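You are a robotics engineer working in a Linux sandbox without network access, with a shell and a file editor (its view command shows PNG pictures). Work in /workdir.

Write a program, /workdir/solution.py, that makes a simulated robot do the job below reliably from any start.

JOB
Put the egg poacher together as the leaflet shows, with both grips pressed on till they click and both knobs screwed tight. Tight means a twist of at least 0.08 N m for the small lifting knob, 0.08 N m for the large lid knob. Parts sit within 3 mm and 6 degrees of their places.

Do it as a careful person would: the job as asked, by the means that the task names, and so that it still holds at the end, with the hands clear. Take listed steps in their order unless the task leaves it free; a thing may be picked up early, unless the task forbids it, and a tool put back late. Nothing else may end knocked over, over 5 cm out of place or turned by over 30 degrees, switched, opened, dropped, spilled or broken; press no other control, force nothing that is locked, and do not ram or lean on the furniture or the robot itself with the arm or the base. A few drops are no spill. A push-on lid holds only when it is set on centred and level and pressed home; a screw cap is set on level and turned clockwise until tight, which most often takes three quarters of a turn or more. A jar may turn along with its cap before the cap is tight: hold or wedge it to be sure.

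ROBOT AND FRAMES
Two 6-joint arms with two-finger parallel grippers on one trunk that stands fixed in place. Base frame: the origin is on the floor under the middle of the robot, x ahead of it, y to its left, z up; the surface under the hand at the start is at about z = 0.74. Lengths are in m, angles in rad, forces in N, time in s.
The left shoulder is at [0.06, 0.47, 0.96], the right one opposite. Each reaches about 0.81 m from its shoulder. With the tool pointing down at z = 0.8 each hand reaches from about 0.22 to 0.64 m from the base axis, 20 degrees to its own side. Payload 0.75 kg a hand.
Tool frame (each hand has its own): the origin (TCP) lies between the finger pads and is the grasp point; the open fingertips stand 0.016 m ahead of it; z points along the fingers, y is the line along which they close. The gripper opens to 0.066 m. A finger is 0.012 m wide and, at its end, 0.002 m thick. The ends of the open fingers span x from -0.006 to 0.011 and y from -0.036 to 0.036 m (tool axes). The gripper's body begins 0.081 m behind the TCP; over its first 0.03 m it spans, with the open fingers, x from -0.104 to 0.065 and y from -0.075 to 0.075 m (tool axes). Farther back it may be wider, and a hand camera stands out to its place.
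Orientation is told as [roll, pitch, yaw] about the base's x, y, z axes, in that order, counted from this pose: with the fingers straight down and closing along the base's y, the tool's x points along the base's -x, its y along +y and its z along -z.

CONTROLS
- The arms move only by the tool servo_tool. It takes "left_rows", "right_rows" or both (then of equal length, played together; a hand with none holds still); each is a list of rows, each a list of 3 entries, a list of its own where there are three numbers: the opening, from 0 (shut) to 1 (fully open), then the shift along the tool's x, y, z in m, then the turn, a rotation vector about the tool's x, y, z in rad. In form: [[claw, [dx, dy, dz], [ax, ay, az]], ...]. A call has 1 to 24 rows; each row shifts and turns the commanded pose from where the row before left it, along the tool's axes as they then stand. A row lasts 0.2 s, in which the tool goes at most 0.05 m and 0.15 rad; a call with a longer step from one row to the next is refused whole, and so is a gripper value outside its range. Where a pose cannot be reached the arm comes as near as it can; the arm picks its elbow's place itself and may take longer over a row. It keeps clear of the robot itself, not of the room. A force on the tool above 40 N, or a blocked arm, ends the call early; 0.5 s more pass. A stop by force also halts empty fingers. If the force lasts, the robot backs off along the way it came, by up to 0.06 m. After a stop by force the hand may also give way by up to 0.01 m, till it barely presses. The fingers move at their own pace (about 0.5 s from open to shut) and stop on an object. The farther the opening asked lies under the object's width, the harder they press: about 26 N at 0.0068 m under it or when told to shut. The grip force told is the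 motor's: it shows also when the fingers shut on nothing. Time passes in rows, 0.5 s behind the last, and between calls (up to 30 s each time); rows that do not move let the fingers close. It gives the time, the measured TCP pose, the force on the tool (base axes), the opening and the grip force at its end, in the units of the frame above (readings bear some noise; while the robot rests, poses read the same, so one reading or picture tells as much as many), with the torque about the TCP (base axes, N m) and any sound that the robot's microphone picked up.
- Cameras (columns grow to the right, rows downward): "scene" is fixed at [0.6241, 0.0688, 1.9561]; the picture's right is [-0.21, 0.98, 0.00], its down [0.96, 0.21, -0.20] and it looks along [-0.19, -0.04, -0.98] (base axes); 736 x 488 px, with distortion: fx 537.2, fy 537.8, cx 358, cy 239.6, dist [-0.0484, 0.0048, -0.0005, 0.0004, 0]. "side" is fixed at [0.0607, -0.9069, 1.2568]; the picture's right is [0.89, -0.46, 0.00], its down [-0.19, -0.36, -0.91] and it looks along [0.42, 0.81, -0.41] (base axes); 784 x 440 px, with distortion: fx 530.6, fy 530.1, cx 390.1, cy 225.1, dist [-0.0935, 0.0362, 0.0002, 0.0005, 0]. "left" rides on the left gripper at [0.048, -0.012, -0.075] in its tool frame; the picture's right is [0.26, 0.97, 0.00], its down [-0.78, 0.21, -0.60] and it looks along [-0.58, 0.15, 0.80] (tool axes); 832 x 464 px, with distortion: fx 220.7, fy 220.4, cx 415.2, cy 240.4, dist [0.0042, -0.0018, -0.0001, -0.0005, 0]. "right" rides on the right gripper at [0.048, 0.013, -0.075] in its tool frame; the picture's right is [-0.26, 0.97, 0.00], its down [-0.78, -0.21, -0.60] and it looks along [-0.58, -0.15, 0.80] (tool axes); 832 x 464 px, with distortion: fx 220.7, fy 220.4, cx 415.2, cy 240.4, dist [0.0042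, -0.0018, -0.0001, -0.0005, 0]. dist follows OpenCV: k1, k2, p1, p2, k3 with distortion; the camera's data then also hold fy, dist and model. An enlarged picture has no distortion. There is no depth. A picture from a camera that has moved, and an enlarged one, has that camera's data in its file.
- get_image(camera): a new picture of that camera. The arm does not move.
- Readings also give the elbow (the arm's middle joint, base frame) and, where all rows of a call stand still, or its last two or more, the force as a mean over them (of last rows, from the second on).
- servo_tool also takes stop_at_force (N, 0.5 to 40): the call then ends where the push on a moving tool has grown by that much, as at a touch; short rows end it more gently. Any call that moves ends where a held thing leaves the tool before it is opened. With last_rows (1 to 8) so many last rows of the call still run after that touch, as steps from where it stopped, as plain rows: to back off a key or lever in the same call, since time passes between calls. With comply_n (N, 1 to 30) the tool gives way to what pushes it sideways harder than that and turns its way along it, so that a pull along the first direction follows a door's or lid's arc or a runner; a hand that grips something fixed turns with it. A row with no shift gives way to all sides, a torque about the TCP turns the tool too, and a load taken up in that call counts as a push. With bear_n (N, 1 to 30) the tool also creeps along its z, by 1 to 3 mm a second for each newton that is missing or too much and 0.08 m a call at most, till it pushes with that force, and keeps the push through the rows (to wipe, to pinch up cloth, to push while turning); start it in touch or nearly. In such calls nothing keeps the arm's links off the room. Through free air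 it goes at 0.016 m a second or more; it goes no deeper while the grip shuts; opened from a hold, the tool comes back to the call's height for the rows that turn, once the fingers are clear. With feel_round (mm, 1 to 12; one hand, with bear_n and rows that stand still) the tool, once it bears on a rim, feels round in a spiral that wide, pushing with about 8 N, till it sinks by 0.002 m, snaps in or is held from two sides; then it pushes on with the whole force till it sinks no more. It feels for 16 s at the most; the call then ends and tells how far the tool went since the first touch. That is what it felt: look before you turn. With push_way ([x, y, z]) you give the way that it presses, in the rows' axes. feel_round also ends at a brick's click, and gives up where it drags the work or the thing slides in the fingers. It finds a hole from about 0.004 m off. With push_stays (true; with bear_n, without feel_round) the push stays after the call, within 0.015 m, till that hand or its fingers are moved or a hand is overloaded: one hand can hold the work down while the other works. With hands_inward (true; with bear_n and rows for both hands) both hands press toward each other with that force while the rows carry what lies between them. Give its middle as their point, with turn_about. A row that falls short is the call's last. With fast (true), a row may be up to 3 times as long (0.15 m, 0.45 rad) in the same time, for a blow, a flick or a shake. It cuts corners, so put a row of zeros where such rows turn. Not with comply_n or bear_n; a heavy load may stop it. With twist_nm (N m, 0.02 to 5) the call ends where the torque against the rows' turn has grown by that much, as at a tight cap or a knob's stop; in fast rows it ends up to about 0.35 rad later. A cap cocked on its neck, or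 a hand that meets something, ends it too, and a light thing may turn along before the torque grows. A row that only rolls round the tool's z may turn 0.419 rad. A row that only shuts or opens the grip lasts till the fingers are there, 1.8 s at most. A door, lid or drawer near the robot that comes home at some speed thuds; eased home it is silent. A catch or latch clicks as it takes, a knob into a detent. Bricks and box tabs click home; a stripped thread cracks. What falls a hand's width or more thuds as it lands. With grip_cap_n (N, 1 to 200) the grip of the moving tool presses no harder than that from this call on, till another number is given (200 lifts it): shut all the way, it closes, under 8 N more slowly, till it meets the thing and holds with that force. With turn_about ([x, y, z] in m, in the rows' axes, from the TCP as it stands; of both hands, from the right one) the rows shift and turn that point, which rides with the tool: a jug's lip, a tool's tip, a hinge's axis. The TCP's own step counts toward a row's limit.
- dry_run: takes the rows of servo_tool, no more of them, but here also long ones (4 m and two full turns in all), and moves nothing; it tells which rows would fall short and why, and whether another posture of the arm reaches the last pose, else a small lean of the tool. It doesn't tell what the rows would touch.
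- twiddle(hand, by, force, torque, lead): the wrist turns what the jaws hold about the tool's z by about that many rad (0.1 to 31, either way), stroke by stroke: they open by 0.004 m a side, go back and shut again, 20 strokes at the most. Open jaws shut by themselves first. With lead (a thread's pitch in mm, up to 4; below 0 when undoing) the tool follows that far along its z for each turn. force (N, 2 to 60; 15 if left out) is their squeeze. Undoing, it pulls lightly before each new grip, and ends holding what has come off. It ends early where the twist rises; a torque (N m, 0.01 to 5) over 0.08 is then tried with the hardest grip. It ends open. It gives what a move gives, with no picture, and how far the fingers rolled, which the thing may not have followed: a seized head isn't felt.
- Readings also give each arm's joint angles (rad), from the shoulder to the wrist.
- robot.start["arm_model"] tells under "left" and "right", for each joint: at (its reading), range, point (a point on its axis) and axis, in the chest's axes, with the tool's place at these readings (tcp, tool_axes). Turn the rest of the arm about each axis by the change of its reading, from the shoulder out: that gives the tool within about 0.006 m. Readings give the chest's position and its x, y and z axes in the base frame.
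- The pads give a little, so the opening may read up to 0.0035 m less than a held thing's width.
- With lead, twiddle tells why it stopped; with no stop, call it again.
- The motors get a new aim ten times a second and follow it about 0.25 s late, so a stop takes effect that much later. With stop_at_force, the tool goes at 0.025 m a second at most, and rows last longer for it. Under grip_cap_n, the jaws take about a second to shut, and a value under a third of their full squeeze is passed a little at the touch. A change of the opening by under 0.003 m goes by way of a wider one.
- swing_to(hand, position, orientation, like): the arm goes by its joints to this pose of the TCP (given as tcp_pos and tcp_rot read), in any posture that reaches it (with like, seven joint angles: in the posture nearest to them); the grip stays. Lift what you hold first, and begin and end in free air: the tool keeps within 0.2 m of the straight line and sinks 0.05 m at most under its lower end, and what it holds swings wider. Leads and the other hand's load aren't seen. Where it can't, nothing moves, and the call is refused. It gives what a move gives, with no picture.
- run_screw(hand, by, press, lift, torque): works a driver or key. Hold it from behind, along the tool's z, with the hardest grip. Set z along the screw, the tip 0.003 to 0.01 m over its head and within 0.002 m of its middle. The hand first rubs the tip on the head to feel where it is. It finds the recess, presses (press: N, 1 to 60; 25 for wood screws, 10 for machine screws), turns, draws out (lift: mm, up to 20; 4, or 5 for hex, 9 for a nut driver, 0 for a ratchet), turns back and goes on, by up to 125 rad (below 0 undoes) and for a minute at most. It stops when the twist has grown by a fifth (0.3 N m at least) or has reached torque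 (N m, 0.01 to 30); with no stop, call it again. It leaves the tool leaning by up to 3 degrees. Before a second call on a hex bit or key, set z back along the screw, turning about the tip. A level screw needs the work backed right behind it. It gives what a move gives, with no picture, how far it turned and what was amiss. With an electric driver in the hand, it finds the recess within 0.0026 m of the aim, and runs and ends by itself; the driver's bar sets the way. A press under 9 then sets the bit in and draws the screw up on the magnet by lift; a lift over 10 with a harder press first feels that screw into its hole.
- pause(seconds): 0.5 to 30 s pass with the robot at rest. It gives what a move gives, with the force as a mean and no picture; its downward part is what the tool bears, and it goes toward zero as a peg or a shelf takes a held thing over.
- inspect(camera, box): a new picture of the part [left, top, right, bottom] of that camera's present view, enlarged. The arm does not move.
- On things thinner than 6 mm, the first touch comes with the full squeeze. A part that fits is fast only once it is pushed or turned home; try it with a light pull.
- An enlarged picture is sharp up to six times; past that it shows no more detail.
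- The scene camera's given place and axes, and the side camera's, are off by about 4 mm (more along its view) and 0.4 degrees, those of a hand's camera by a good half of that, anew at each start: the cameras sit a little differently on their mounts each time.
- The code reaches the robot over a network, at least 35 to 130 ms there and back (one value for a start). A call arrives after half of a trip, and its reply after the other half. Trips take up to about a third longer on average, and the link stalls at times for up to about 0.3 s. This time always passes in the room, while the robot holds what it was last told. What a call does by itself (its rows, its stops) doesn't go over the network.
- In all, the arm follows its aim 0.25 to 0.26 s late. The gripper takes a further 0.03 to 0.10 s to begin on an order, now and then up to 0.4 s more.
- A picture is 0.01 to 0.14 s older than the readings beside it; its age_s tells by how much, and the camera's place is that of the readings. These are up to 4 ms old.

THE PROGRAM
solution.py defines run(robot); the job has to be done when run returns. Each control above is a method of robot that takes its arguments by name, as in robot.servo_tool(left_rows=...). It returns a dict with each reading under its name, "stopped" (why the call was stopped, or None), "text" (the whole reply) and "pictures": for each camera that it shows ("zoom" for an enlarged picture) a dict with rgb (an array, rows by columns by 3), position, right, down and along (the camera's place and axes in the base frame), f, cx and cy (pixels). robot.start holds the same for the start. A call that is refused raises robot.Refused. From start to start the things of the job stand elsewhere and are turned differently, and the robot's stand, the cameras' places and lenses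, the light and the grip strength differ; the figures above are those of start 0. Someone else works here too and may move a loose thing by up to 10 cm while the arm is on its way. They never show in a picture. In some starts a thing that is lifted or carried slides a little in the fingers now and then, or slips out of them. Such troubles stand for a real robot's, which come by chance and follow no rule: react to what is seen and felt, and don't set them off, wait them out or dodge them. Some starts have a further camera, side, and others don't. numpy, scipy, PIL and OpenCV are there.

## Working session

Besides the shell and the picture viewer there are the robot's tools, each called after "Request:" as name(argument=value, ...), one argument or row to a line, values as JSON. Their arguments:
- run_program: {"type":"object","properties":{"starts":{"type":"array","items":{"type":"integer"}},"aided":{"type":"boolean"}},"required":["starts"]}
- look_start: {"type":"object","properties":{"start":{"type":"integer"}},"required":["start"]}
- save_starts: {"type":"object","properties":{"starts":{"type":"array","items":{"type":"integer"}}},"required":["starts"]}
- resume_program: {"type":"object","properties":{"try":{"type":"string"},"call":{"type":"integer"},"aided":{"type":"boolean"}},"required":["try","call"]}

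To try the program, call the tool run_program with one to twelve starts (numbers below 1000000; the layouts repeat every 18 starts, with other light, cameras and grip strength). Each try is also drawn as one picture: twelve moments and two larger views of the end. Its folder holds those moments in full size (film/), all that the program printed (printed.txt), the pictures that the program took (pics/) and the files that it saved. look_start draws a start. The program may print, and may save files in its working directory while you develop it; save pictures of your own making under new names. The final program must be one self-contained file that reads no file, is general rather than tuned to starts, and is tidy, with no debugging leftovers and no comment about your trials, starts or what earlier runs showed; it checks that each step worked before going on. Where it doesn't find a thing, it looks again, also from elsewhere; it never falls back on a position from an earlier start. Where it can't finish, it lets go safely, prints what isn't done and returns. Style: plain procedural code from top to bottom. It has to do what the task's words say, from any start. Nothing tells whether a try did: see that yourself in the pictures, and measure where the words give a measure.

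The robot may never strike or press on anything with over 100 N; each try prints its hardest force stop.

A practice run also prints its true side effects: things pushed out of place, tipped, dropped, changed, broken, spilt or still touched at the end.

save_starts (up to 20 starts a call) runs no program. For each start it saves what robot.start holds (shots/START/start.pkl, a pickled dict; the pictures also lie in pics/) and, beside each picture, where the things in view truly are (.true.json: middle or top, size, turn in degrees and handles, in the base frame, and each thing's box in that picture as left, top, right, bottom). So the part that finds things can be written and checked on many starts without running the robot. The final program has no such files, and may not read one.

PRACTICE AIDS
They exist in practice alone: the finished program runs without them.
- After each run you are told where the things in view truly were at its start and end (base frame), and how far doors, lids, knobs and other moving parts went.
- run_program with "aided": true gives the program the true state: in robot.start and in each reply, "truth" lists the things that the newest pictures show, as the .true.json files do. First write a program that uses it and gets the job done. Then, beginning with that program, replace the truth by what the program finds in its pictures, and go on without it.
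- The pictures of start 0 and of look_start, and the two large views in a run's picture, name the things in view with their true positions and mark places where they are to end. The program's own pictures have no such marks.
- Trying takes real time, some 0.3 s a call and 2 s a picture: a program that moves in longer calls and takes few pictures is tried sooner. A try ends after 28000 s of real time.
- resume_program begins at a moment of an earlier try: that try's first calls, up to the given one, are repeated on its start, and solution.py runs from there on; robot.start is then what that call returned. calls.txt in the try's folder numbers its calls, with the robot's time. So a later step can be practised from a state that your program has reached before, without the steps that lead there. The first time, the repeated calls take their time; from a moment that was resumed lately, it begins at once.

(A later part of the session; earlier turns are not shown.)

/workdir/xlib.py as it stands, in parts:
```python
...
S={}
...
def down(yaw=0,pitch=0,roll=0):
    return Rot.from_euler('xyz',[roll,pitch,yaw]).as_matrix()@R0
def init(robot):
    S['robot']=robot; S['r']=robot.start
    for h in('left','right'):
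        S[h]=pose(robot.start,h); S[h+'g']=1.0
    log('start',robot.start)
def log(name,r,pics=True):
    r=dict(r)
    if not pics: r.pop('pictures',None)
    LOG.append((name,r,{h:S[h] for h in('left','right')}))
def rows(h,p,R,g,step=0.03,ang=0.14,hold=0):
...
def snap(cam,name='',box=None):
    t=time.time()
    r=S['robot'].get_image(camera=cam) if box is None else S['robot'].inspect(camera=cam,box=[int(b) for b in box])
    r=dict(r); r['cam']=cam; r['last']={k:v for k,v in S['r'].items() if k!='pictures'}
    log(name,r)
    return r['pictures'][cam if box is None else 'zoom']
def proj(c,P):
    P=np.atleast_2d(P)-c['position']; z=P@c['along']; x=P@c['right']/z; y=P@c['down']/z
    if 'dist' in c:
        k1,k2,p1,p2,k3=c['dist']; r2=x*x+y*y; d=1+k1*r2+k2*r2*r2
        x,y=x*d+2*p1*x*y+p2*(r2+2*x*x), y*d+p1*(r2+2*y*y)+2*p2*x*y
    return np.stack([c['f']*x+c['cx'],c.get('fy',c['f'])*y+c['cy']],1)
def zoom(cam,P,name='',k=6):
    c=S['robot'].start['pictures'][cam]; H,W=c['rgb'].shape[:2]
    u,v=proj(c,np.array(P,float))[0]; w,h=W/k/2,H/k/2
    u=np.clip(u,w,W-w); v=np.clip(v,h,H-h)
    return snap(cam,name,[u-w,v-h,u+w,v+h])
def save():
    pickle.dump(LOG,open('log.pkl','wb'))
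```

Request:
run_program(
  starts=[5],
  aided=true,
)

```text
start 5: the program ran to its end; ended at 38 s after 70 calls; force stops 0; side effects: none; picture: runs/003_start5/film.png
truly, at the start (base frame, m): poaching pan middle [0.565, 0.075, 0.784], turned -90.0 degrees; cup plate middle [0.595, 0.424, 0.764], turned 87.0 degrees; poaching cup middle [0.378, 0.458, 0.776], turned 151.0 degrees; poaching cup middle [0.378, 0.292, 0.776], turned 56.0 degrees; poaching cup middle [0.353, 0.148, 0.776], turned -88.0 degrees; poaching cup middle [0.392, -0.04, 0.776], turned -90.0 degrees; poaching cup middle [0.382, -0.25, 0.776], turned -17.0 degrees; poaching cup middle [0.355, -0.401, 0.764], turned 0.0 degrees; poacher lid middle [0.614, -0.295, 0.787], turned 173.0 degrees; pan grip middle [0.427, 0.563, 0.751], turned 7.0 degrees; pan grip middle [0.42, -0.167, 0.763], turned 112.0 degrees; small lifting knob middle [0.329, 0.08, 0.753], turned -102.0 degrees; large lid knob middle [0.39, 0.039, 0.766], turned -90.0 degrees; long beech board middle [0.52, 0.075, 0.746], turned -90.0 degrees
truly, at the end (base frame, m): poaching pan middle [0.565, 0.075, 0.784], turned -90.0 degrees; cup plate middle [0.595, 0.424, 0.764], turned 87.0 degrees; poaching cup middle [0.378, 0.458, 0.776], turned 151.0 degrees; poaching cup middle [0.378, 0.292, 0.776], turned 56.0 degrees; poaching cup middle [0.353, 0.148, 0.776], turned -88.0 degrees; poaching cup middle [0.392, -0.04, 0.776], turned -90.0 degrees; poaching cup middle [0.382, -0.25, 0.776], turned -17.0 degrees; poaching cup middle [0.355, -0.401, 0.764], turned 0.0 degrees; poacher lid middle [0.614, -0.295, 0.787], turned 173.0 degrees; pan grip middle [0.427, 0.563, 0.751], turned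 7.0 degrees; pan grip middle [0.42, -0.167, 0.763], turned 112.0 degrees; small lifting knob middle [0.329, 0.08, 0.753], turned -102.0 degrees; large lid knob middle [0.39, 0.039, 0.766], turned -90.0 degrees
 0.12 0.11] F [3.4, -2.7, 1.8] w 0.0661 None [] 0.4
small right t 16.9 cmd [ 0.3  -0.55  1.05] err [ 1.2  0.1 -5.9] [1.55 0.12 0.23] F [3.4, 0.0, 1.2] w 0.0661 None [] 0.4
small right t 17.7 cmd [ 0.298 -0.55   1.05 ] err [ 1.1  0.6 -6. ] [1.49 0.12 0.17] F [2.9, -0.8, 0.8] w 0.0661 None [] 0.4
small right t 18.5 cmd [ 0.296 -0.55   1.05 ] err [ 1.   0.5 -6.2] [1.6  0.12 0.28] F [3.2, 0.5, 0.8] w 0.0661 None [] 0.8
smallz right t 19.3 cmd [ 0.296 -0.55   1.051] err [-0.2  1.1 -6.6] [1.6  0.35 0.28] F [2.6, -1.2, 0.6] w 0.0661 None [] 0.4
smallz right t 20.1 cmd [ 0.296 -0.55   1.052] err [-0.5  1.2 -7.6] [1.66 0.35 0.28] F [0.9, 0.7, -0.4] w 0.0661 None [] 0.4
smallz right t 20.9 cmd [ 0.296 -0.55   1.053] err [-1.1  1.4 -8.7] [1.72 0.52 0.34] F [1.0, -0.3, -1.6] w 0.0661 None [] 0.4
smallz right t 21.7 cmd [ 0.296 -0.55   1.054] err [-1.1  1.3 -9.7] [1.72 0.52 0.34] F [2.2, 0.3, -0.3] w 0.0661 None [] 0.4
smallz right t 22.6 cmd [ 0.296 -0.55   1.056] err [ -2.    1.5 -10.7] [1.83 0.81 0.27] F [0.4, 0.7, -2.6] w 0.0661 None [] 0.4
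smallz right t 23.4 cmd [ 0.296 -0.55   1.058] err [ -2.    1.5 -10. ] [1.83 0.81 0.27] F [0.1, 1.2, -1.5] w 0.0661 None [] 0.5
smallz right t 24.2 cmd [ 0.296 -0.55   1.062] err [ -1.9   1.3 -10.2] [1.83 0.81 0.27] F [0.6, 1.0, -2.6] w 0.0661 None [] 0.8
smallz right t 25.0 cmd [ 0.296 -0.55   1.066] err [-1.9  1.1 -9.9] [1.83 0.69 0.28] F [-0.5, 0.3, -2.7] w 0.0661 None [] 0.4
smallz right t 25.8 cmd [ 0.296 -0.55   1.062] err [-0.5  0.6 -5.7] [1.72 0.41 0.28] F [2.1, 1.2, 0.9] w 0.0661 None [] 0.4
smallz right t 26.6 cmd [ 0.296 -0.55   1.058] err [ 0.2  0.5 -5.2] [1.6  0.23 0.28] F [3.1, -0.3, 1.0] w 0.0661 None [] 0.4
smallz right t 27.4 cmd [ 0.296 -0.55   1.054] err [-0.1  0.5 -5.7] [1.6  0.23 0.23] F [2.9, -1.0, 1.6] w 0.0661 None [] 0.5
smallz right t 28.2 cmd [ 0.296 -0.55   1.052] err [ 0.4  0.4 -4.9] [1.49 0.   0.17] F [2.9, -0.2, 2.1] w 0.0661 None [] 0.4
smallz right t 29.0 cmd [ 0.296 -0.55   1.05 ] err [ 0.5  0.  -4.5] [ 1.49 -0.11  0.17] F [1.2, 0.5, 0.7] w 0.0661 None [] 0.4
smallz right t 29.8 cmd [ 0.296 -0.55   1.048] err [ 0.2  0.3 -4.7] [1.49 0.   0.17] F [1.9, -0.5, 2.0] w 0.0661 None [] 0.9
smallz right t 30.6 cmd [ 0.296 -0.55   1.046] err [ 0.4  0.2 -4.3] [ 1.49 -0.11  0.17] F [2.0, 0.1, 1.7] w 0.0661 None [] 0.5
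dict_keys(['stopped', 'text', 'taken', 'truth', 'pictures']) taken
park right t 33.7 cmd [ 0.15 -0.25  1.05] err [-1.3 -4.6 -2.1] [ 0.29 -0.17  0.23] F [-0.8, -1.9, -2.4] w 0.0661 None [] 1.6
```

```bash
cd /workdir/runs/003_start5; head -36 printed.txt | cut -c1-200; cat > /workdir/show.py <<'E'
import sys,pickle,cv2,numpy as np,re,glob
def sheet(ims,out,cols=2,w=740):
    ims=[cv2.resize(i,(w,int(round(w*i.shape[0]/i.shape[1]))),interpolation=cv2.INTER_AREA) for i in ims]
    h=max(i.shape[0] for i in ims)
    ims=[np.pad(i,((0,h-i.shape[0]),(0,0),(0,0))) for i in ims]
    while len(ims)%cols: ims.append(ims[0]*0)
    cv2.imwrite(out,np.vstack([np.hstack(ims[i:i+cols]) for i in range(0,len(ims),cols)]))
def load(run): return pickle.load(open(glob.glob(f'/workdir/runs/{int(run):03d}_*')[0]+'/log.pkl','rb'))
if __name__=='__main__':
    L=load(sys.argv[1]); ims=[]
    for n,r,c in L:
        if re.search(sys.argv[2],n):
            for k,p in r.get('pictures',{}).items():
                im=p['rgb'][:,:,::-1].copy(); cv2.putText(im,n,(5,20),0,0.7,(0,255,0),2); ims.append(im)
    sheet(ims,'/workdir/v/a.png',int(sys.argv[3]) if len(sys.argv)>3 else 2,int(sys.argv[4]) if len(sys.argv)>4 else 740)
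E
python3 /workdir/show.py 3 'earR|stud|pan_0|lid_8_side|cup_7_side|grip_10_side|knob_12_side' 3 620
```

```text
/workdir/runs/003_start5 True 2
park left t 2.2 cmd [0.3  0.55 1.05] err [ 0.1 -2.4  0.9] [-0.57 -0.23  0.11] F [2.4, 0.6, 2.4] w 0.0659 None [] 1.3
time_s: 2.2
left_tcp_pos: [0.3001, 0.5476, 1.0509]
left_tcp_rot: [-0.01, -0.004, 0.002]
left_force: [2.4, 0.6, 2.4]
left_ft_torque: [-0.02, 0.07, 0.04]
left_grip_width: 0.0659
left_finger_force: 0.0
left_joint angles: [-0.321, -0.351, 0.0, 1.96, 0.01, 1.534, -0.321]
left_elbow: [0.0128, 0.455, 1.2628]
right_tcp_pos: [0.2873, -0.0172, 1.0528]
right_tcp_rot: [-0.021, 0.012, 0.007]
right_force: [1.1, 2.0, 1.3]
right_ft_torque: [-0.08, 0.05, 0.0]
right_grip_width: 0.0661
right_finger_force: 0.0
right_joint angles: [1.105, 0.623, 0.0, 0.667, 0.002, 1.876, 1.098]
right_elbow: [0.1584, -0.2678, 1.1689]
left joints allow a turn about the tool's z of: [2.618, -3.316]
chest position: [0.0002, 0.0001, 0.9602]
chest axes: [[1.0, 0.0, 0.0], [0.0, 1.0, 0.0], [0.0, 0.0, 1.0]]
park right t 6.4 cmd [ 0.3  -0.55  1.05] err [-2.2  1.3 -7.6] [1.6  0.4  0.22] F [-2.5, 0.7, -1.8] w 0.0661 None [] 2.4
still right t 7.2 cmd [ 0.3  -0.55  1.05] err [-2.   0.8 -7.4] [1.6  0.35 0.28] F [-2.1, 0.7, -1.8] w 0.0661 None [] 0.8
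still right t 8.0 cmd [ 0.3  -0.55  1.05] err [-1.9  0.8 -7.3] [1.6  0.35 0.28] F [-1.6, 2.3, -2.3] w 0.0661 None [] 0.4
still right t 8.8 cmd [ 0.3  -0.55  1.05] err [-1.8  0.9 -7. ] [1.6  0.35 0.28] F [-2.2, 2.6, -0.7] w 0.0661 None [] 0.4
small right t 9.7 cmd [ 0.301 -0.55   1.05 ] err [-2.3  0.6 -7.7] [1.6  0.41 0.28] F [-2.3, 1.5, -1.2] w 0.0661 None [] 0.4
small right t 10.5 cmd [ 0.302 -0.55   1.05 ] err [-3.1  0.5 -7.6] [1.6  0.41 0.28] F [-2.5, 2.0, -2.5] w 0.0661 None [] 0.4
small right t 11.3 cmd [ 0.303 -0.55   1.05 ] err [-3.2  0.2 -7.4] [1.6  0.29 0.28] F [-2.0, 0.7, -1.8] w 0.0661 None [] 0.4
small right t 12.1 cmd [ 0.304 -0.55   1.05 ] err [-3.7 -0.3 -8.1] [1.66 0.41 0.28] F [-2.4, 0.9, -1.4] w 0.0661 None [] 0.4
small right t 12.9 cmd [ 0.306 -0.55   1.05 ] err [-4.1 -0.6 -7.7] [1.6  0.41 0.28] F [-3.4, 0.9, -2.4] w 0.0661 None [] 0.8
small right t 13.7 cmd [ 0.308 -0.55   1.05 ] err [-4.2 -1.4 -8. ] [1.6  0.4  0.11] F [-3.7, -0.4, -1.9] w 0.0661 None [] 0.4
small right t 14.5 cmd [ 0.306 -0.55   1.05 ] err [-1.8 -1.4 -7.8] [1.6  0.35 0.11] F [-0.3, -0.1, -1.4] w 0.0661 None [] 0.9
small right t 15.3 cmd [ 0.304 -0.55   1.05 ] err [ 0.  -1.3 -7.7] [1.6  0.4  0.11] F [2.2, -1.3, 0.0] w 0.0661 None [] 0.4
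small right t 16.1 cmd [ 0.302 -0.55   1.05 ] err [ 0.8 -0.7 -5.9] [1.55 0.12 0.11] F [3.4, -2.7, 1.8] w 0.0661 None [] 0.4
small right t 16.9 cmd [ 0.3  -0.55  1.05] err [ 1.2  0.1 -5.9] [1.55 0.12 0.23] F [3.4, 0.0, 1.2] w 0.0661 None [] 0.4
```

View /workdir/v/a.png

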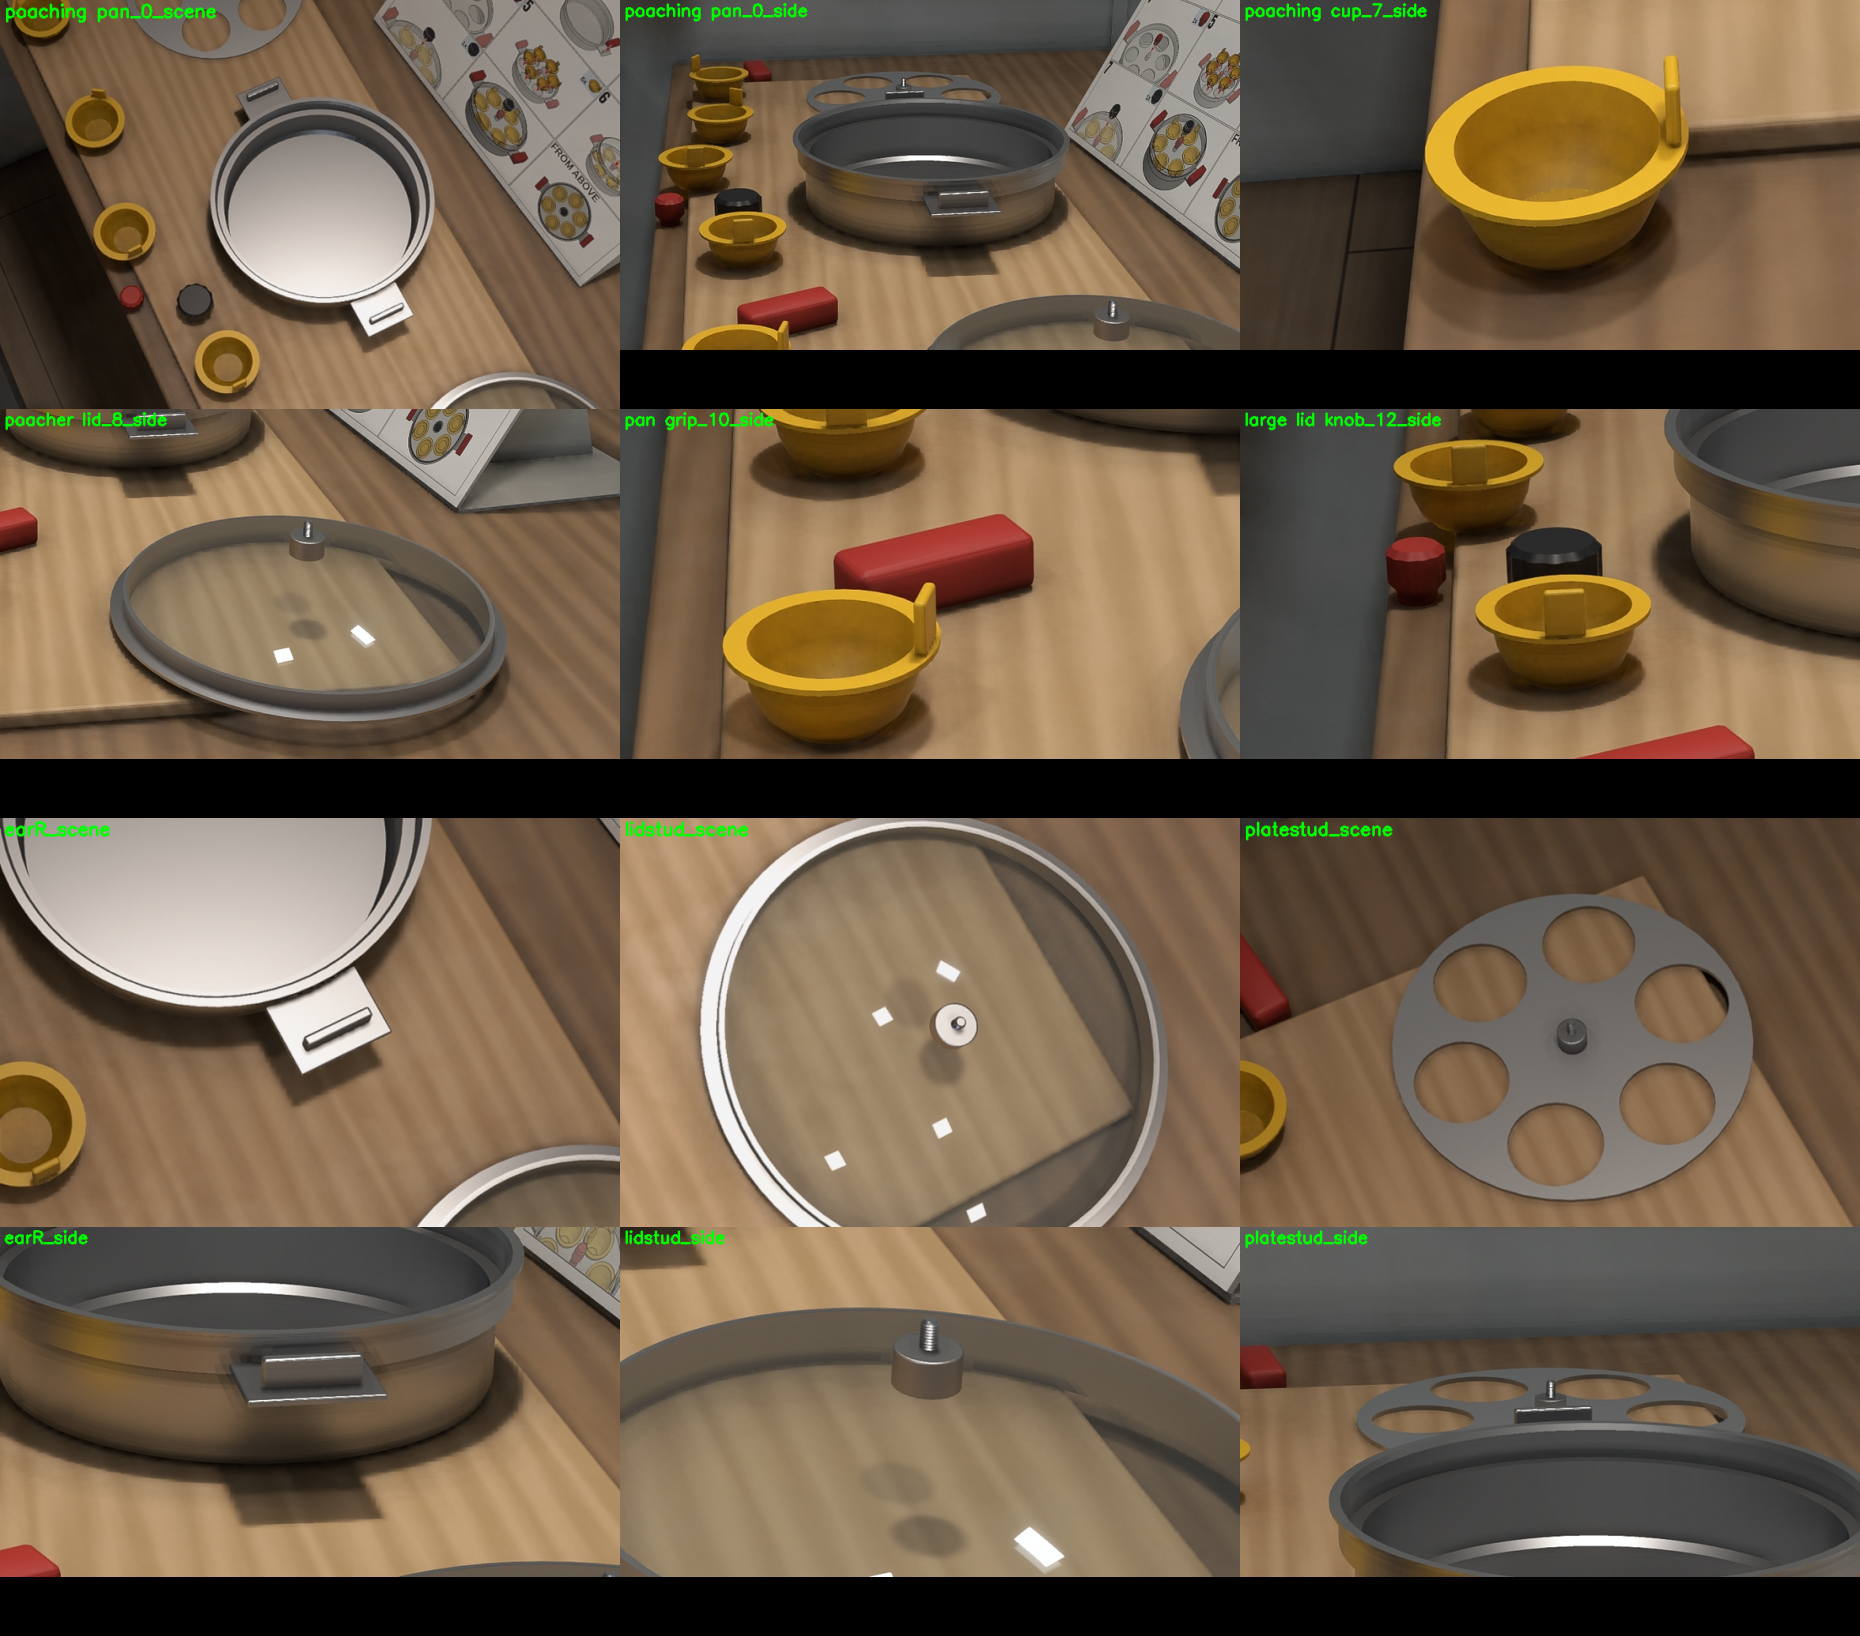

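```bash
cd /workdir; cat > kin.py <<'E'
import numpy as np
from scipy.spatial.transform import Rotation as Rot
def fk_model(m,q):
    R=np.eye(3); t=np.zeros(3)
    for i in range(7):
        a=np.array(m['axis'][i]); p=np.array(m['point'][i])
        if not a.any(): continue
        Ri=Rot.from_rotvec(a/np.linalg.norm(a)*(q[i]-m['at'][i])).as_matrix()
        t=t+R@(p-Ri@p); R=R@Ri
        yield i,R@p+t,R@a
    yield 7,R@np.array(m['tcp'])+t, R@np.array(m['tool_axes']).T
if __name__=='__main__':
    import pickle,json,glob
    np.set_printoptions(precision=4,suppress=True)
    for s in (0,7):
      d=pickle.load(open(f'shots/{s}/start.pkl','rb'))
      for h in('left','right'):
        for i,p,a in fk_model(d['arm_model'][h],np.zeros(7)): print(h,i,p,a.ravel())
    for s in range(18):
        T={}
        for f in glob.glob(f'shots/{s}/pics/*.true.json'):
            for t in json.load(open(f))['things']: T[(t['name'],tuple(t['centre']))]=t
        print(s,[(t['name'],t['centre'][1],t['tilt']) for t in T.values() if t['tilt']])
E
python3 kin.py
```

```text
left 0 [ 0.06   0.47  -0.048] [ 0.  0. -1.]
left 1 [0.06 0.47 0.  ] [0. 1. 0.]
left 3 [0.1196 0.47   0.3   ] [0. 1. 0.]
left 4 [0.1195 0.47   0.5   ] [ 0.     -0.     -0.9999]
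left 5 [0.1195 0.47   0.6   ] [ 0.  1. -0.]
left 6 [0.1195 0.47   0.7048] [ 0. -0. -1.]
left 7 [0.1194 0.4699 0.7997] [ 1.      0.0008 -0.0008 -0.0008  1.      0.      0.0009  0.0001  1.    ]
right 0 [ 0.06   -0.47   -0.0481] [0. 0. 1.]
right 1 [ 0.06 -0.47  0.  ] [-0.  1.  0.]
right 3 [ 0.1196 -0.47    0.3   ] [-0.  1. -0.]
right 4 [ 0.1196 -0.47    0.5   ] [ 0.0001 -0.      1.    ]
right 5 [ 0.1196 -0.47    0.6   ] [-0.0001  1.      0.0001]
right 6 [ 0.1196 -0.47    0.7047] [ 0.0002 -0.      1.    ]
right 7 [ 0.1196 -0.4699  0.7997] [ 1.     -0.0009 -0.0006  0.001   1.     -0.      0.0007  0.      1.    ]
left 0 [ 0.06   0.47  -0.048] [ 0.  0. -1.]
left 1 [ 0.06  0.47 -0.  ] [ 0.      1.0001 -0.    ]
left 3 [0.1196 0.47   0.3   ] [0.     1.0001 0.    ]
left 4 [0.1196 0.47   0.5   ] [-0.  0. -1.]
left 5 [0.1196 0.4699 0.6   ] [0.     1.0001 0.    ]
left 6 [0.1196 0.47   0.7047] [ 0.  0. -1.]
left 7 [0.1195 0.47   0.7997] [ 1.      0.0007 -0.0008 -0.0008  1.     -0.      0.0008  0.      1.    ]
right 0 [ 0.06   -0.47   -0.0481] [0. 0. 1.]
right 1 [ 0.06 -0.47  0.  ] [-0.0001  1.      0.    ]
right 3 [ 0.1195 -0.47    0.3   ] [-0.0001  1.     -0.    ]
right 4 [ 0.1195 -0.47    0.5001] [-0.0001  0.      1.    ]
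right 5 [ 0.1195 -0.47    0.6   ] [-0.0001  1.     -0.    ]
right 6 [ 0.1195 -0.47    0.7047] [-0.0002  0.      1.    ]
right 7 [ 0.1194 -0.4699  0.7998] [ 1.     -0.001  -0.001   0.001   1.      0.      0.0009 -0.0001  1.    ]
0 [('poacher lid', -0.344, 6)]
1 [('poacher lid', -0.396, 6)]
2 [('poacher lid', -0.385, 5)]
3 [('poacher lid', -0.364, 5)]
4 [('poacher lid', -0.298, 5), ('pan grip', -0.402, 11)]
5 []
6 [('pan grip', 0.466, 90)]
7 [('poacher lid', -0.4, 6), ('pan grip', -0.452, 12)]
8 [('pan grip', -0.406, 14)]
9 [('poacher lid', -0.375, 6), ('pan grip', 0.502, 90)]
10 [('pan grip', 0.486, 16)]
11 []
12 []
13 [('pan grip', -0.461, 12)]
14 []
15 [('pan grip', 0.497, 90), ('pan grip', -0.447, 14)]
16 []
17 [('pan grip', 0.499, 14), ('pan grip', -0.441, 14)]
```

```bash
cd /workdir
cat >> xlib.py <<'E'
def goto(h,p,yaw,lean=(0,0),g=None,name='',hold=1,**kw):
    a=S.get(h+'par')
    if a is None:
        a=np.r_[S[h][0],0,0,0]
    a[:3]=S[h][0]
    b=np.r_[p,yaw,lean]
    if g is None: g=S[h+'g']
    S[h+'g']=g
    n=int(max(1,np.ceil(np.linalg.norm((b-a)[:3])/kw.pop('step',0.04)),np.ceil(np.linalg.norm((b-a)[3:])/0.11)))
    rs=[]
    for i in range(1,n+1):
        c=a+(b-a)*i/n
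        rs+=rows(h,c[:3],Rot.from_rotvec([c[4],c[5],0]).as_matrix()@down(c[3]),g,0.05,0.149)
    rs+=[[g,[0,0,0],[0,0,0]]]*hold
    S[h+'par']=b
    for i in range(0,len(rs),24):
        r=S['robot'].servo_tool(**{h+'_rows':rs[i:i+24]},**kw)
        if r['stopped']: print('STOP',r['stopped'])
    S['r']=r; log(name,r,False)
    return r
E
cat xlib.py > solution.py; cat >> solution.py <<'E'
def run(robot):
    init(robot); t0=time.time()
    try:
        goto('left',[0.22,0.22,1.05],-0.8); goto('right',[0.22,-0.22,1.05],0.8)
        goto('left',[0.10,0.20,1.10],-1.2); goto('right',[0.10,-0.20,1.10],1.2)
        snap('scene','parked'); snap('side','parkedside')
        for i,t in enumerate(robot.start['truth']):
            if t['size'][0]<0.1 or 'board' not in t['name']: zoom('scene',t['centre'],'%s_%d'%(t['name'],i), 6 if t['size'][0]<0.1 else 3)
        print('t',time.time()-t0)
        rng=np.random.default_rng(0)
        for h,s in(('left',1),('right',-1)):
            goto(h,[0.3,s*0.25,1.05],0)
            for i in range(36):
                while True:
                    p=np.array([rng.uniform(0.3,0.55),s*rng.uniform(0.0,0.5),rng.uniform(0.9,1.0)])
                    az=np.arctan2(p[1]-s*0.47,p[0]-0.06)
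                    yaw=az+rng.uniform(-2.5,2.5)*(i>8)+rng.uniform(-.5,.5)*(i<=8); lean=rng.uniform(-0.4,0.4,2)*(i%2)
                    w=p+Rot.from_rotvec([*lean,0]).apply([0,0,0.2])
                    if 0.28<np.linalg.norm(w-[0.06,s*.47,0.96])<0.59 and np.linalg.norm((w-[0.06,s*.47,0.96])[:2])>0.25: break
                goto(h,p,yaw,lean,g=[1,1,0.4,0][i%4]); snap(h,f'{h}{i}')
                if i%9==0:
                    for k,d in enumerate(([0.02,0,0],[-0.02,0,0],[0,0.02,0],[0,-0.02,0])):
                        goto(h,p+d,yaw+0.1*(-1)**k,lean); goto(h,p,yaw,lean); snap(h,f'{h}{i}_{k}')
            if h=='right':
                for k,(yaw,g) in enumerate(((0,1),(1.57,1),(1.57,0.3))):
                    goto(h,[0.35,-0.30,1.02],yaw,g=g); zoom('side',[0.35,-0.30,1.09],f'hand{k}',2.2)
            goto(h,[0.3,s*0.25,1.05],0); goto(h,[0.10,s*0.20,1.10],-s*1.2)
            print('t',time.time()-t0)
    finally: save()
E
```

```text
(no output)
```

Request:
run_program(
  starts=[5,6,0],
  aided=true,
)

```text
start 5: the program ran to its end; ended at 402 s after 284 calls; force stops 0; side effects: none; picture: runs/004_start5/film.png
truly, at the start (base frame, m): poaching pan middle [0.565, 0.075, 0.784], turned -90.0 degrees; cup plate middle [0.595, 0.424, 0.764], turned 87.0 degrees; poaching cup middle [0.378, 0.458, 0.776], turned 151.0 degrees; poaching cup middle [0.378, 0.292, 0.776], turned 56.0 degrees; poaching cup middle [0.353, 0.148, 0.776], turned -88.0 degrees; poaching cup middle [0.392, -0.04, 0.776], turned -90.0 degrees; poaching cup middle [0.382, -0.25, 0.776], turned -17.0 degrees; poaching cup middle [0.355, -0.401, 0.764], turned 0.0 degrees; poacher lid middle [0.614, -0.295, 0.787], turned 173.0 degrees; pan grip middle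 [0.427, 0.563, 0.751], turned 7.0 degrees; pan grip middle [0.42, -0.167, 0.763], turned 112.0 degrees; small lifting knob middle [0.329, 0.08, 0.753], turned -102.0 degrees; large lid knob middle [0.39, 0.039, 0.766], turned -90.0 degrees; long beech board middle [0.52, 0.075, 0.746], turned -90.0 degrees
truly, at the end (base frame, m): poaching pan middle [0.565, 0.075, 0.784], turned -90.0 degrees; cup plate middle [0.595, 0.424, 0.764], turned 87.0 degrees; poaching cup middle [0.378, 0.458, 0.776], turned 151.0 degrees; poaching cup middle [0.378, 0.292, 0.776], turned 56.0 degrees; poaching cup middle [0.353, 0.148, 0.776], turned -88.0 degrees; poaching cup middle [0.392, -0.04, 0.776], turned -90.0 degrees; poaching cup middle [0.382, -0.25, 0.776], turned -17.0 degrees; poaching cup middle [0.355, -0.401, 0.764], turned 0.0 degrees; poacher lid middle [0.614, -0.295, 0.787], turned 173.0 degrees; pan grip middle [0.427, 0.563, 0.751], turned 7.0 degrees; pan grip middle [0.42, -0.167, 0.763], turned 112.0 degrees; small lifting knob middle [0.329, 0.08, 0.753], turned -102.0 degrees; large lid knob middle [0.39, 0.039, 0.766], turned -90.0 degrees
t 14.541093349456787
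t 184.8864357471466
t 404.12214851379395

start 6: the program ran to its end; ended at 384 s after 284 calls; force stops 0; side effects: none; picture: runs/004_start6/film.png
truly, at the start (base frame, m): poaching pan middle [0.515, 0.025, 0.784], turned -90.0 degrees; cup plate middle [0.55, 0.379, 0.764], turned 155.0 degrees; poaching cup middle [0.319, 0.347, 0.776], turned 101.0 degrees; poaching cup middle [0.327, 0.245, 0.776], turned -21.0 degrees; poaching cup middle [0.342, 0.14, 0.776], turned 90.0 degrees; poaching cup middle [0.342, -0.09, 0.776], turned -90.0 degrees; poaching cup middle [0.342, -0.19, 0.776], turned -90.0 degrees; poaching cup middle [0.312, -0.307, 0.776], turned 56.0 degrees; poacher lid middle [0.515, -0.293, 0.787], turned -90.0 degrees; pan grip middle [0.274, 0.466, 0.753], turned -69.0 degrees; pan grip middle [0.336, -0.412, 0.763], turned 14.0 degrees; small lifting knob middle [0.34, 0.061, 0.765], turned -90.0 degrees; large lid knob middle [0.34, -0.011, 0.766], turned -90.0 degrees; long beech board middle [0.47, 0.025, 0.746], turned -90.0 degrees
truly, at the end (base frame, m): poaching pan middle [0.515, 0.025, 0.784], turned -90.0 degrees; cup plate middle [0.55, 0.379, 0.764], turned 155.0 degrees; poaching cup middle [0.319, 0.347, 0.776], turned 101.0 degrees; poaching cup middle [0.327, 0.245, 0.776], turned -21.0 degrees; poaching cup middle [0.342, 0.14, 0.776], turned 90.0 degrees; poaching cup middle [0.342, -0.09, 0.776], turned -90.0 degrees; poaching cup middle [0.342, -0.19, 0.776], turned -90.0 degrees; poaching cup middle [0.312, -0.307, 0.776], turned 56.0 degrees; poacher lid middle [0.515, -0.293, 0.787], turned -90.0 degrees; pan grip middle [0.274, 0.466, 0.753], turned -69.0 degrees; pan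 grip middle [0.336, -0.412, 0.763], turned 14.0 degrees; small lifting knob middle [0.34, 0.061, 0.765], turned -90.0 degrees; large lid knob middle [0.34, -0.011, 0.766], turned -90.0 degrees
t 14.647513151168823
t 182.05605721473694
t 395.11809825897217

start 0: the program ran to its end; ended at 402 s after 284 calls; force stops 0; side effects: none; picture: runs/004_start0/film.png
truly, at the start (base frame, m): poaching pan middle [0.523, 0.033, 0.784], turned -91.0 degrees; cup plate middle [0.55, 0.397, 0.764], turned 91.0 degrees; poaching cup middle [0.343, 0.387, 0.776], turned 170.0 degrees; poaching cup middle [0.353, 0.25, 0.776], turned 89.0 degrees; poaching cup middle [0.351, 0.15, 0.776], turned 89.0 degrees; poaching cup middle [0.348, -0.08, 0.776], turned -91.0 degrees; poaching cup middle [0.347, -0.18, 0.776], turned -91.0 degrees; poaching cup middle [0.309, -0.289, 0.776], turned 94.0 degrees; poacher lid middle [0.576, -0.344, 0.786], turned -1.0 degrees; pan grip middle [0.324, 0.476, 0.763], turned -113.0 degrees; pan grip middle [0.317, -0.375, 0.763], turned -78.0 degrees; small lifting knob middle [0.326, 0.08, 0.765], turned 55.0 degrees; large lid knob middle [0.347, -0.001, 0.766], turned -91.0 degrees; long beech board middle [0.478, 0.033, 0.746], turned -91.0 degrees
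truly, at the end (base frame, m): poaching pan middle [0.523, 0.033, 0.784], turned -91.0 degrees; cup plate middle [0.55, 0.397, 0.764], turned 91.0 degrees; poaching cup middle [0.343, 0.387, 0.776], turned 170.0 degrees; poaching cup middle [0.353, 0.25, 0.776], turned 89.0 degrees; poaching cup middle [0.351, 0.15, 0.776], turned 89.0 degrees; poaching cup middle [0.348, -0.08, 0.776], turned -91.0 degrees; poaching cup middle [0.347, -0.18, 0.776], turned -91.0 degrees; poaching cup middle [0.309, -0.289, 0.776], turned 94.0 degrees; poacher lid middle [0.576, -0.344, 0.786], turned -1.0 degrees; pan grip middle [0.324, 0.476, 0.763], turned -113.0 degrees; pan grip middle [0.317, -0.375, 0.763], turned -78.0 degrees; small lifting knob middle [0.326, 0.08, 0.765], turned 55.0 degrees; large lid knob middle [0.347, -0.001, 0.766], turned -91.0 degrees
t 14.503896236419678
t 182.62371683120728
t 401.3977634906769
```

```bash
cd /workdir; df -h . | tail -1; du -sh runs; ls -la --time-style=full-iso runs/004*/log.pkl; sed -i "s|^def load(run).*|def load(run): return pickle.load(open(glob.glob('/workdir/runs/'+(f'{int(run):03d}_*' if str(run).isdigit() else '%03d_start%s'%(int(run.split(':')[0]),run.split(':')[1])))[0]+'/log.pkl','rb'))|" show.py; python3 show.py 4:5 'hand|^parked$|left[137]$|right(2|11)$' 3 600
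```

```text
/dev/vda        252G  2.2G   80G   3% /
671M	runs
-rw-r--r-- 1 agent agent 145043972 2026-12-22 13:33:49.375046582 +0000 runs/004_start0/log.pkl
-rw-r--r-- 1 agent agent 145045240 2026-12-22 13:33:52.587046681 +0000 runs/004_start5/log.pkl
-rw-r--r-- 1 agent agent 145044037 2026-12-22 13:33:43.035046386 +0000 runs/004_start6/log.pkl
```

View /workdir/v/a.png

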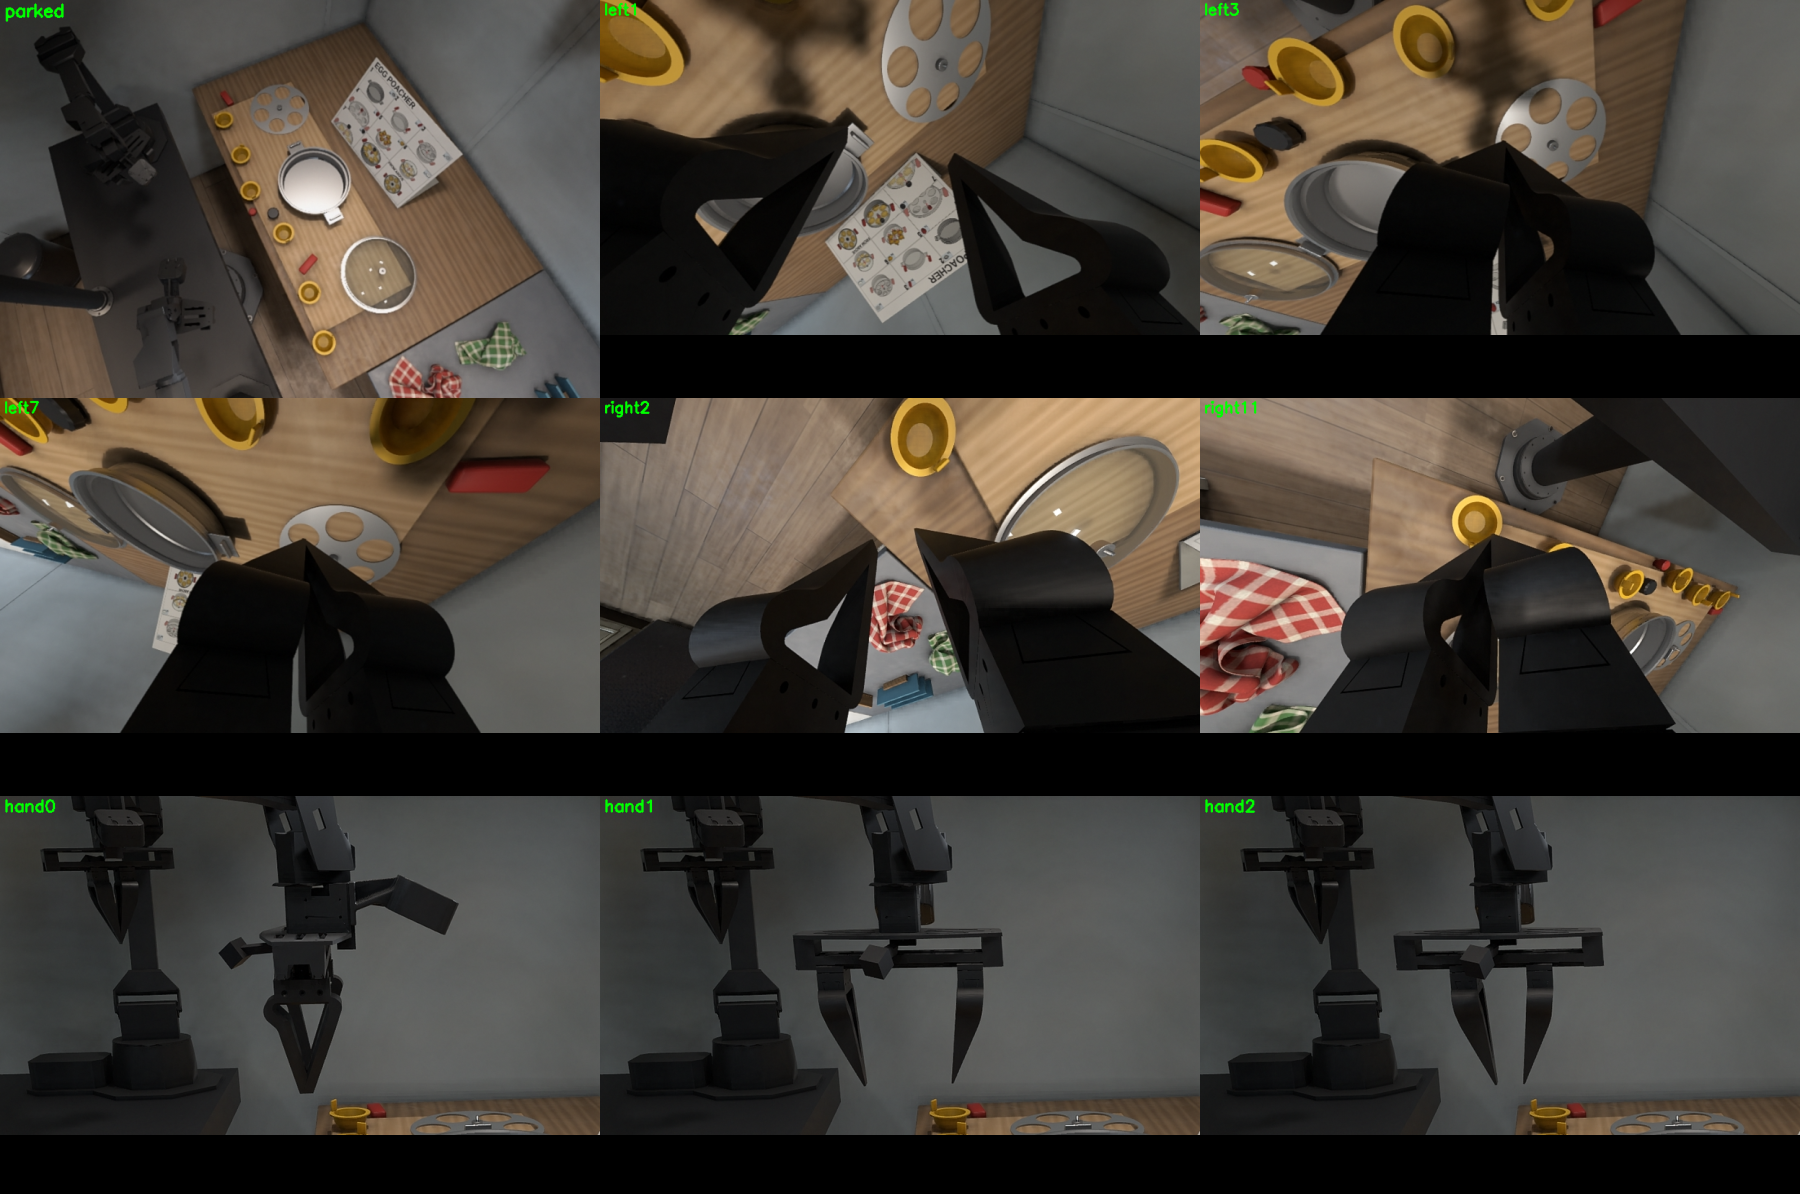

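```bash
cd /workdir; mkdir -p src
cat > crop.py <<'E'
import sys,cv2,numpy as np
from show import *
from xlib import proj
def crop(p,P,half,size=600):
    c=proj(p,np.array(P,float))[0]; d=np.linalg.norm(np.array(P)-p['position']); s=half*p['f']/d
    M=np.array([[size/2/s,0,size/2-c[0]*size/2/s],[0,size/2/s,size/2-c[1]*size/2/s]])
    el=np.degrees(np.arcsin((p['position'][2]-P[2])/d))
    im=cv2.warpAffine(p['rgb'][:,:,::-1],M,(size,size),flags=cv2.INTER_CUBIC)
    cv2.putText(im,'el %.1f  %.4f mm/px'%(el,half*2000/size),(5,20),0,0.6,(0,255,0),1)
    return im
def pic(L,name):
    return [list(r['pictures'].values())[0] for n,r,c in L if n==name and r.get('pictures')][0]
if __name__=='__main__':
    L=load('3'); M=load('4:6')
    g=lambda im:(255*(im/255.)**0.6).astype(np.uint8)
    ims=[crop(pic(L,'small lifting knob_11_side'),[0.345,0.06,0.76],0.05),g(crop(pic(L,'earR_side'),[0.65,0.02,0.8],0.07)),g(crop(pic(L,'poacher lid_8_side'),[0.54,-0.31,0.78],0.07)),
      crop(pic(M,'pan grip_9'),[0.274,0.466,0.753],0.06),g(crop(pic(M,'large lid knob_12'),[0.34,0.02,0.766],0.06)),crop(pic(M,'poaching cup_4'),[0.47,0.12,0.8],0.09)]
    sheet(ims,'v/a.png',3,560)
E
python3 crop.py
```

```text
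(no output)
```

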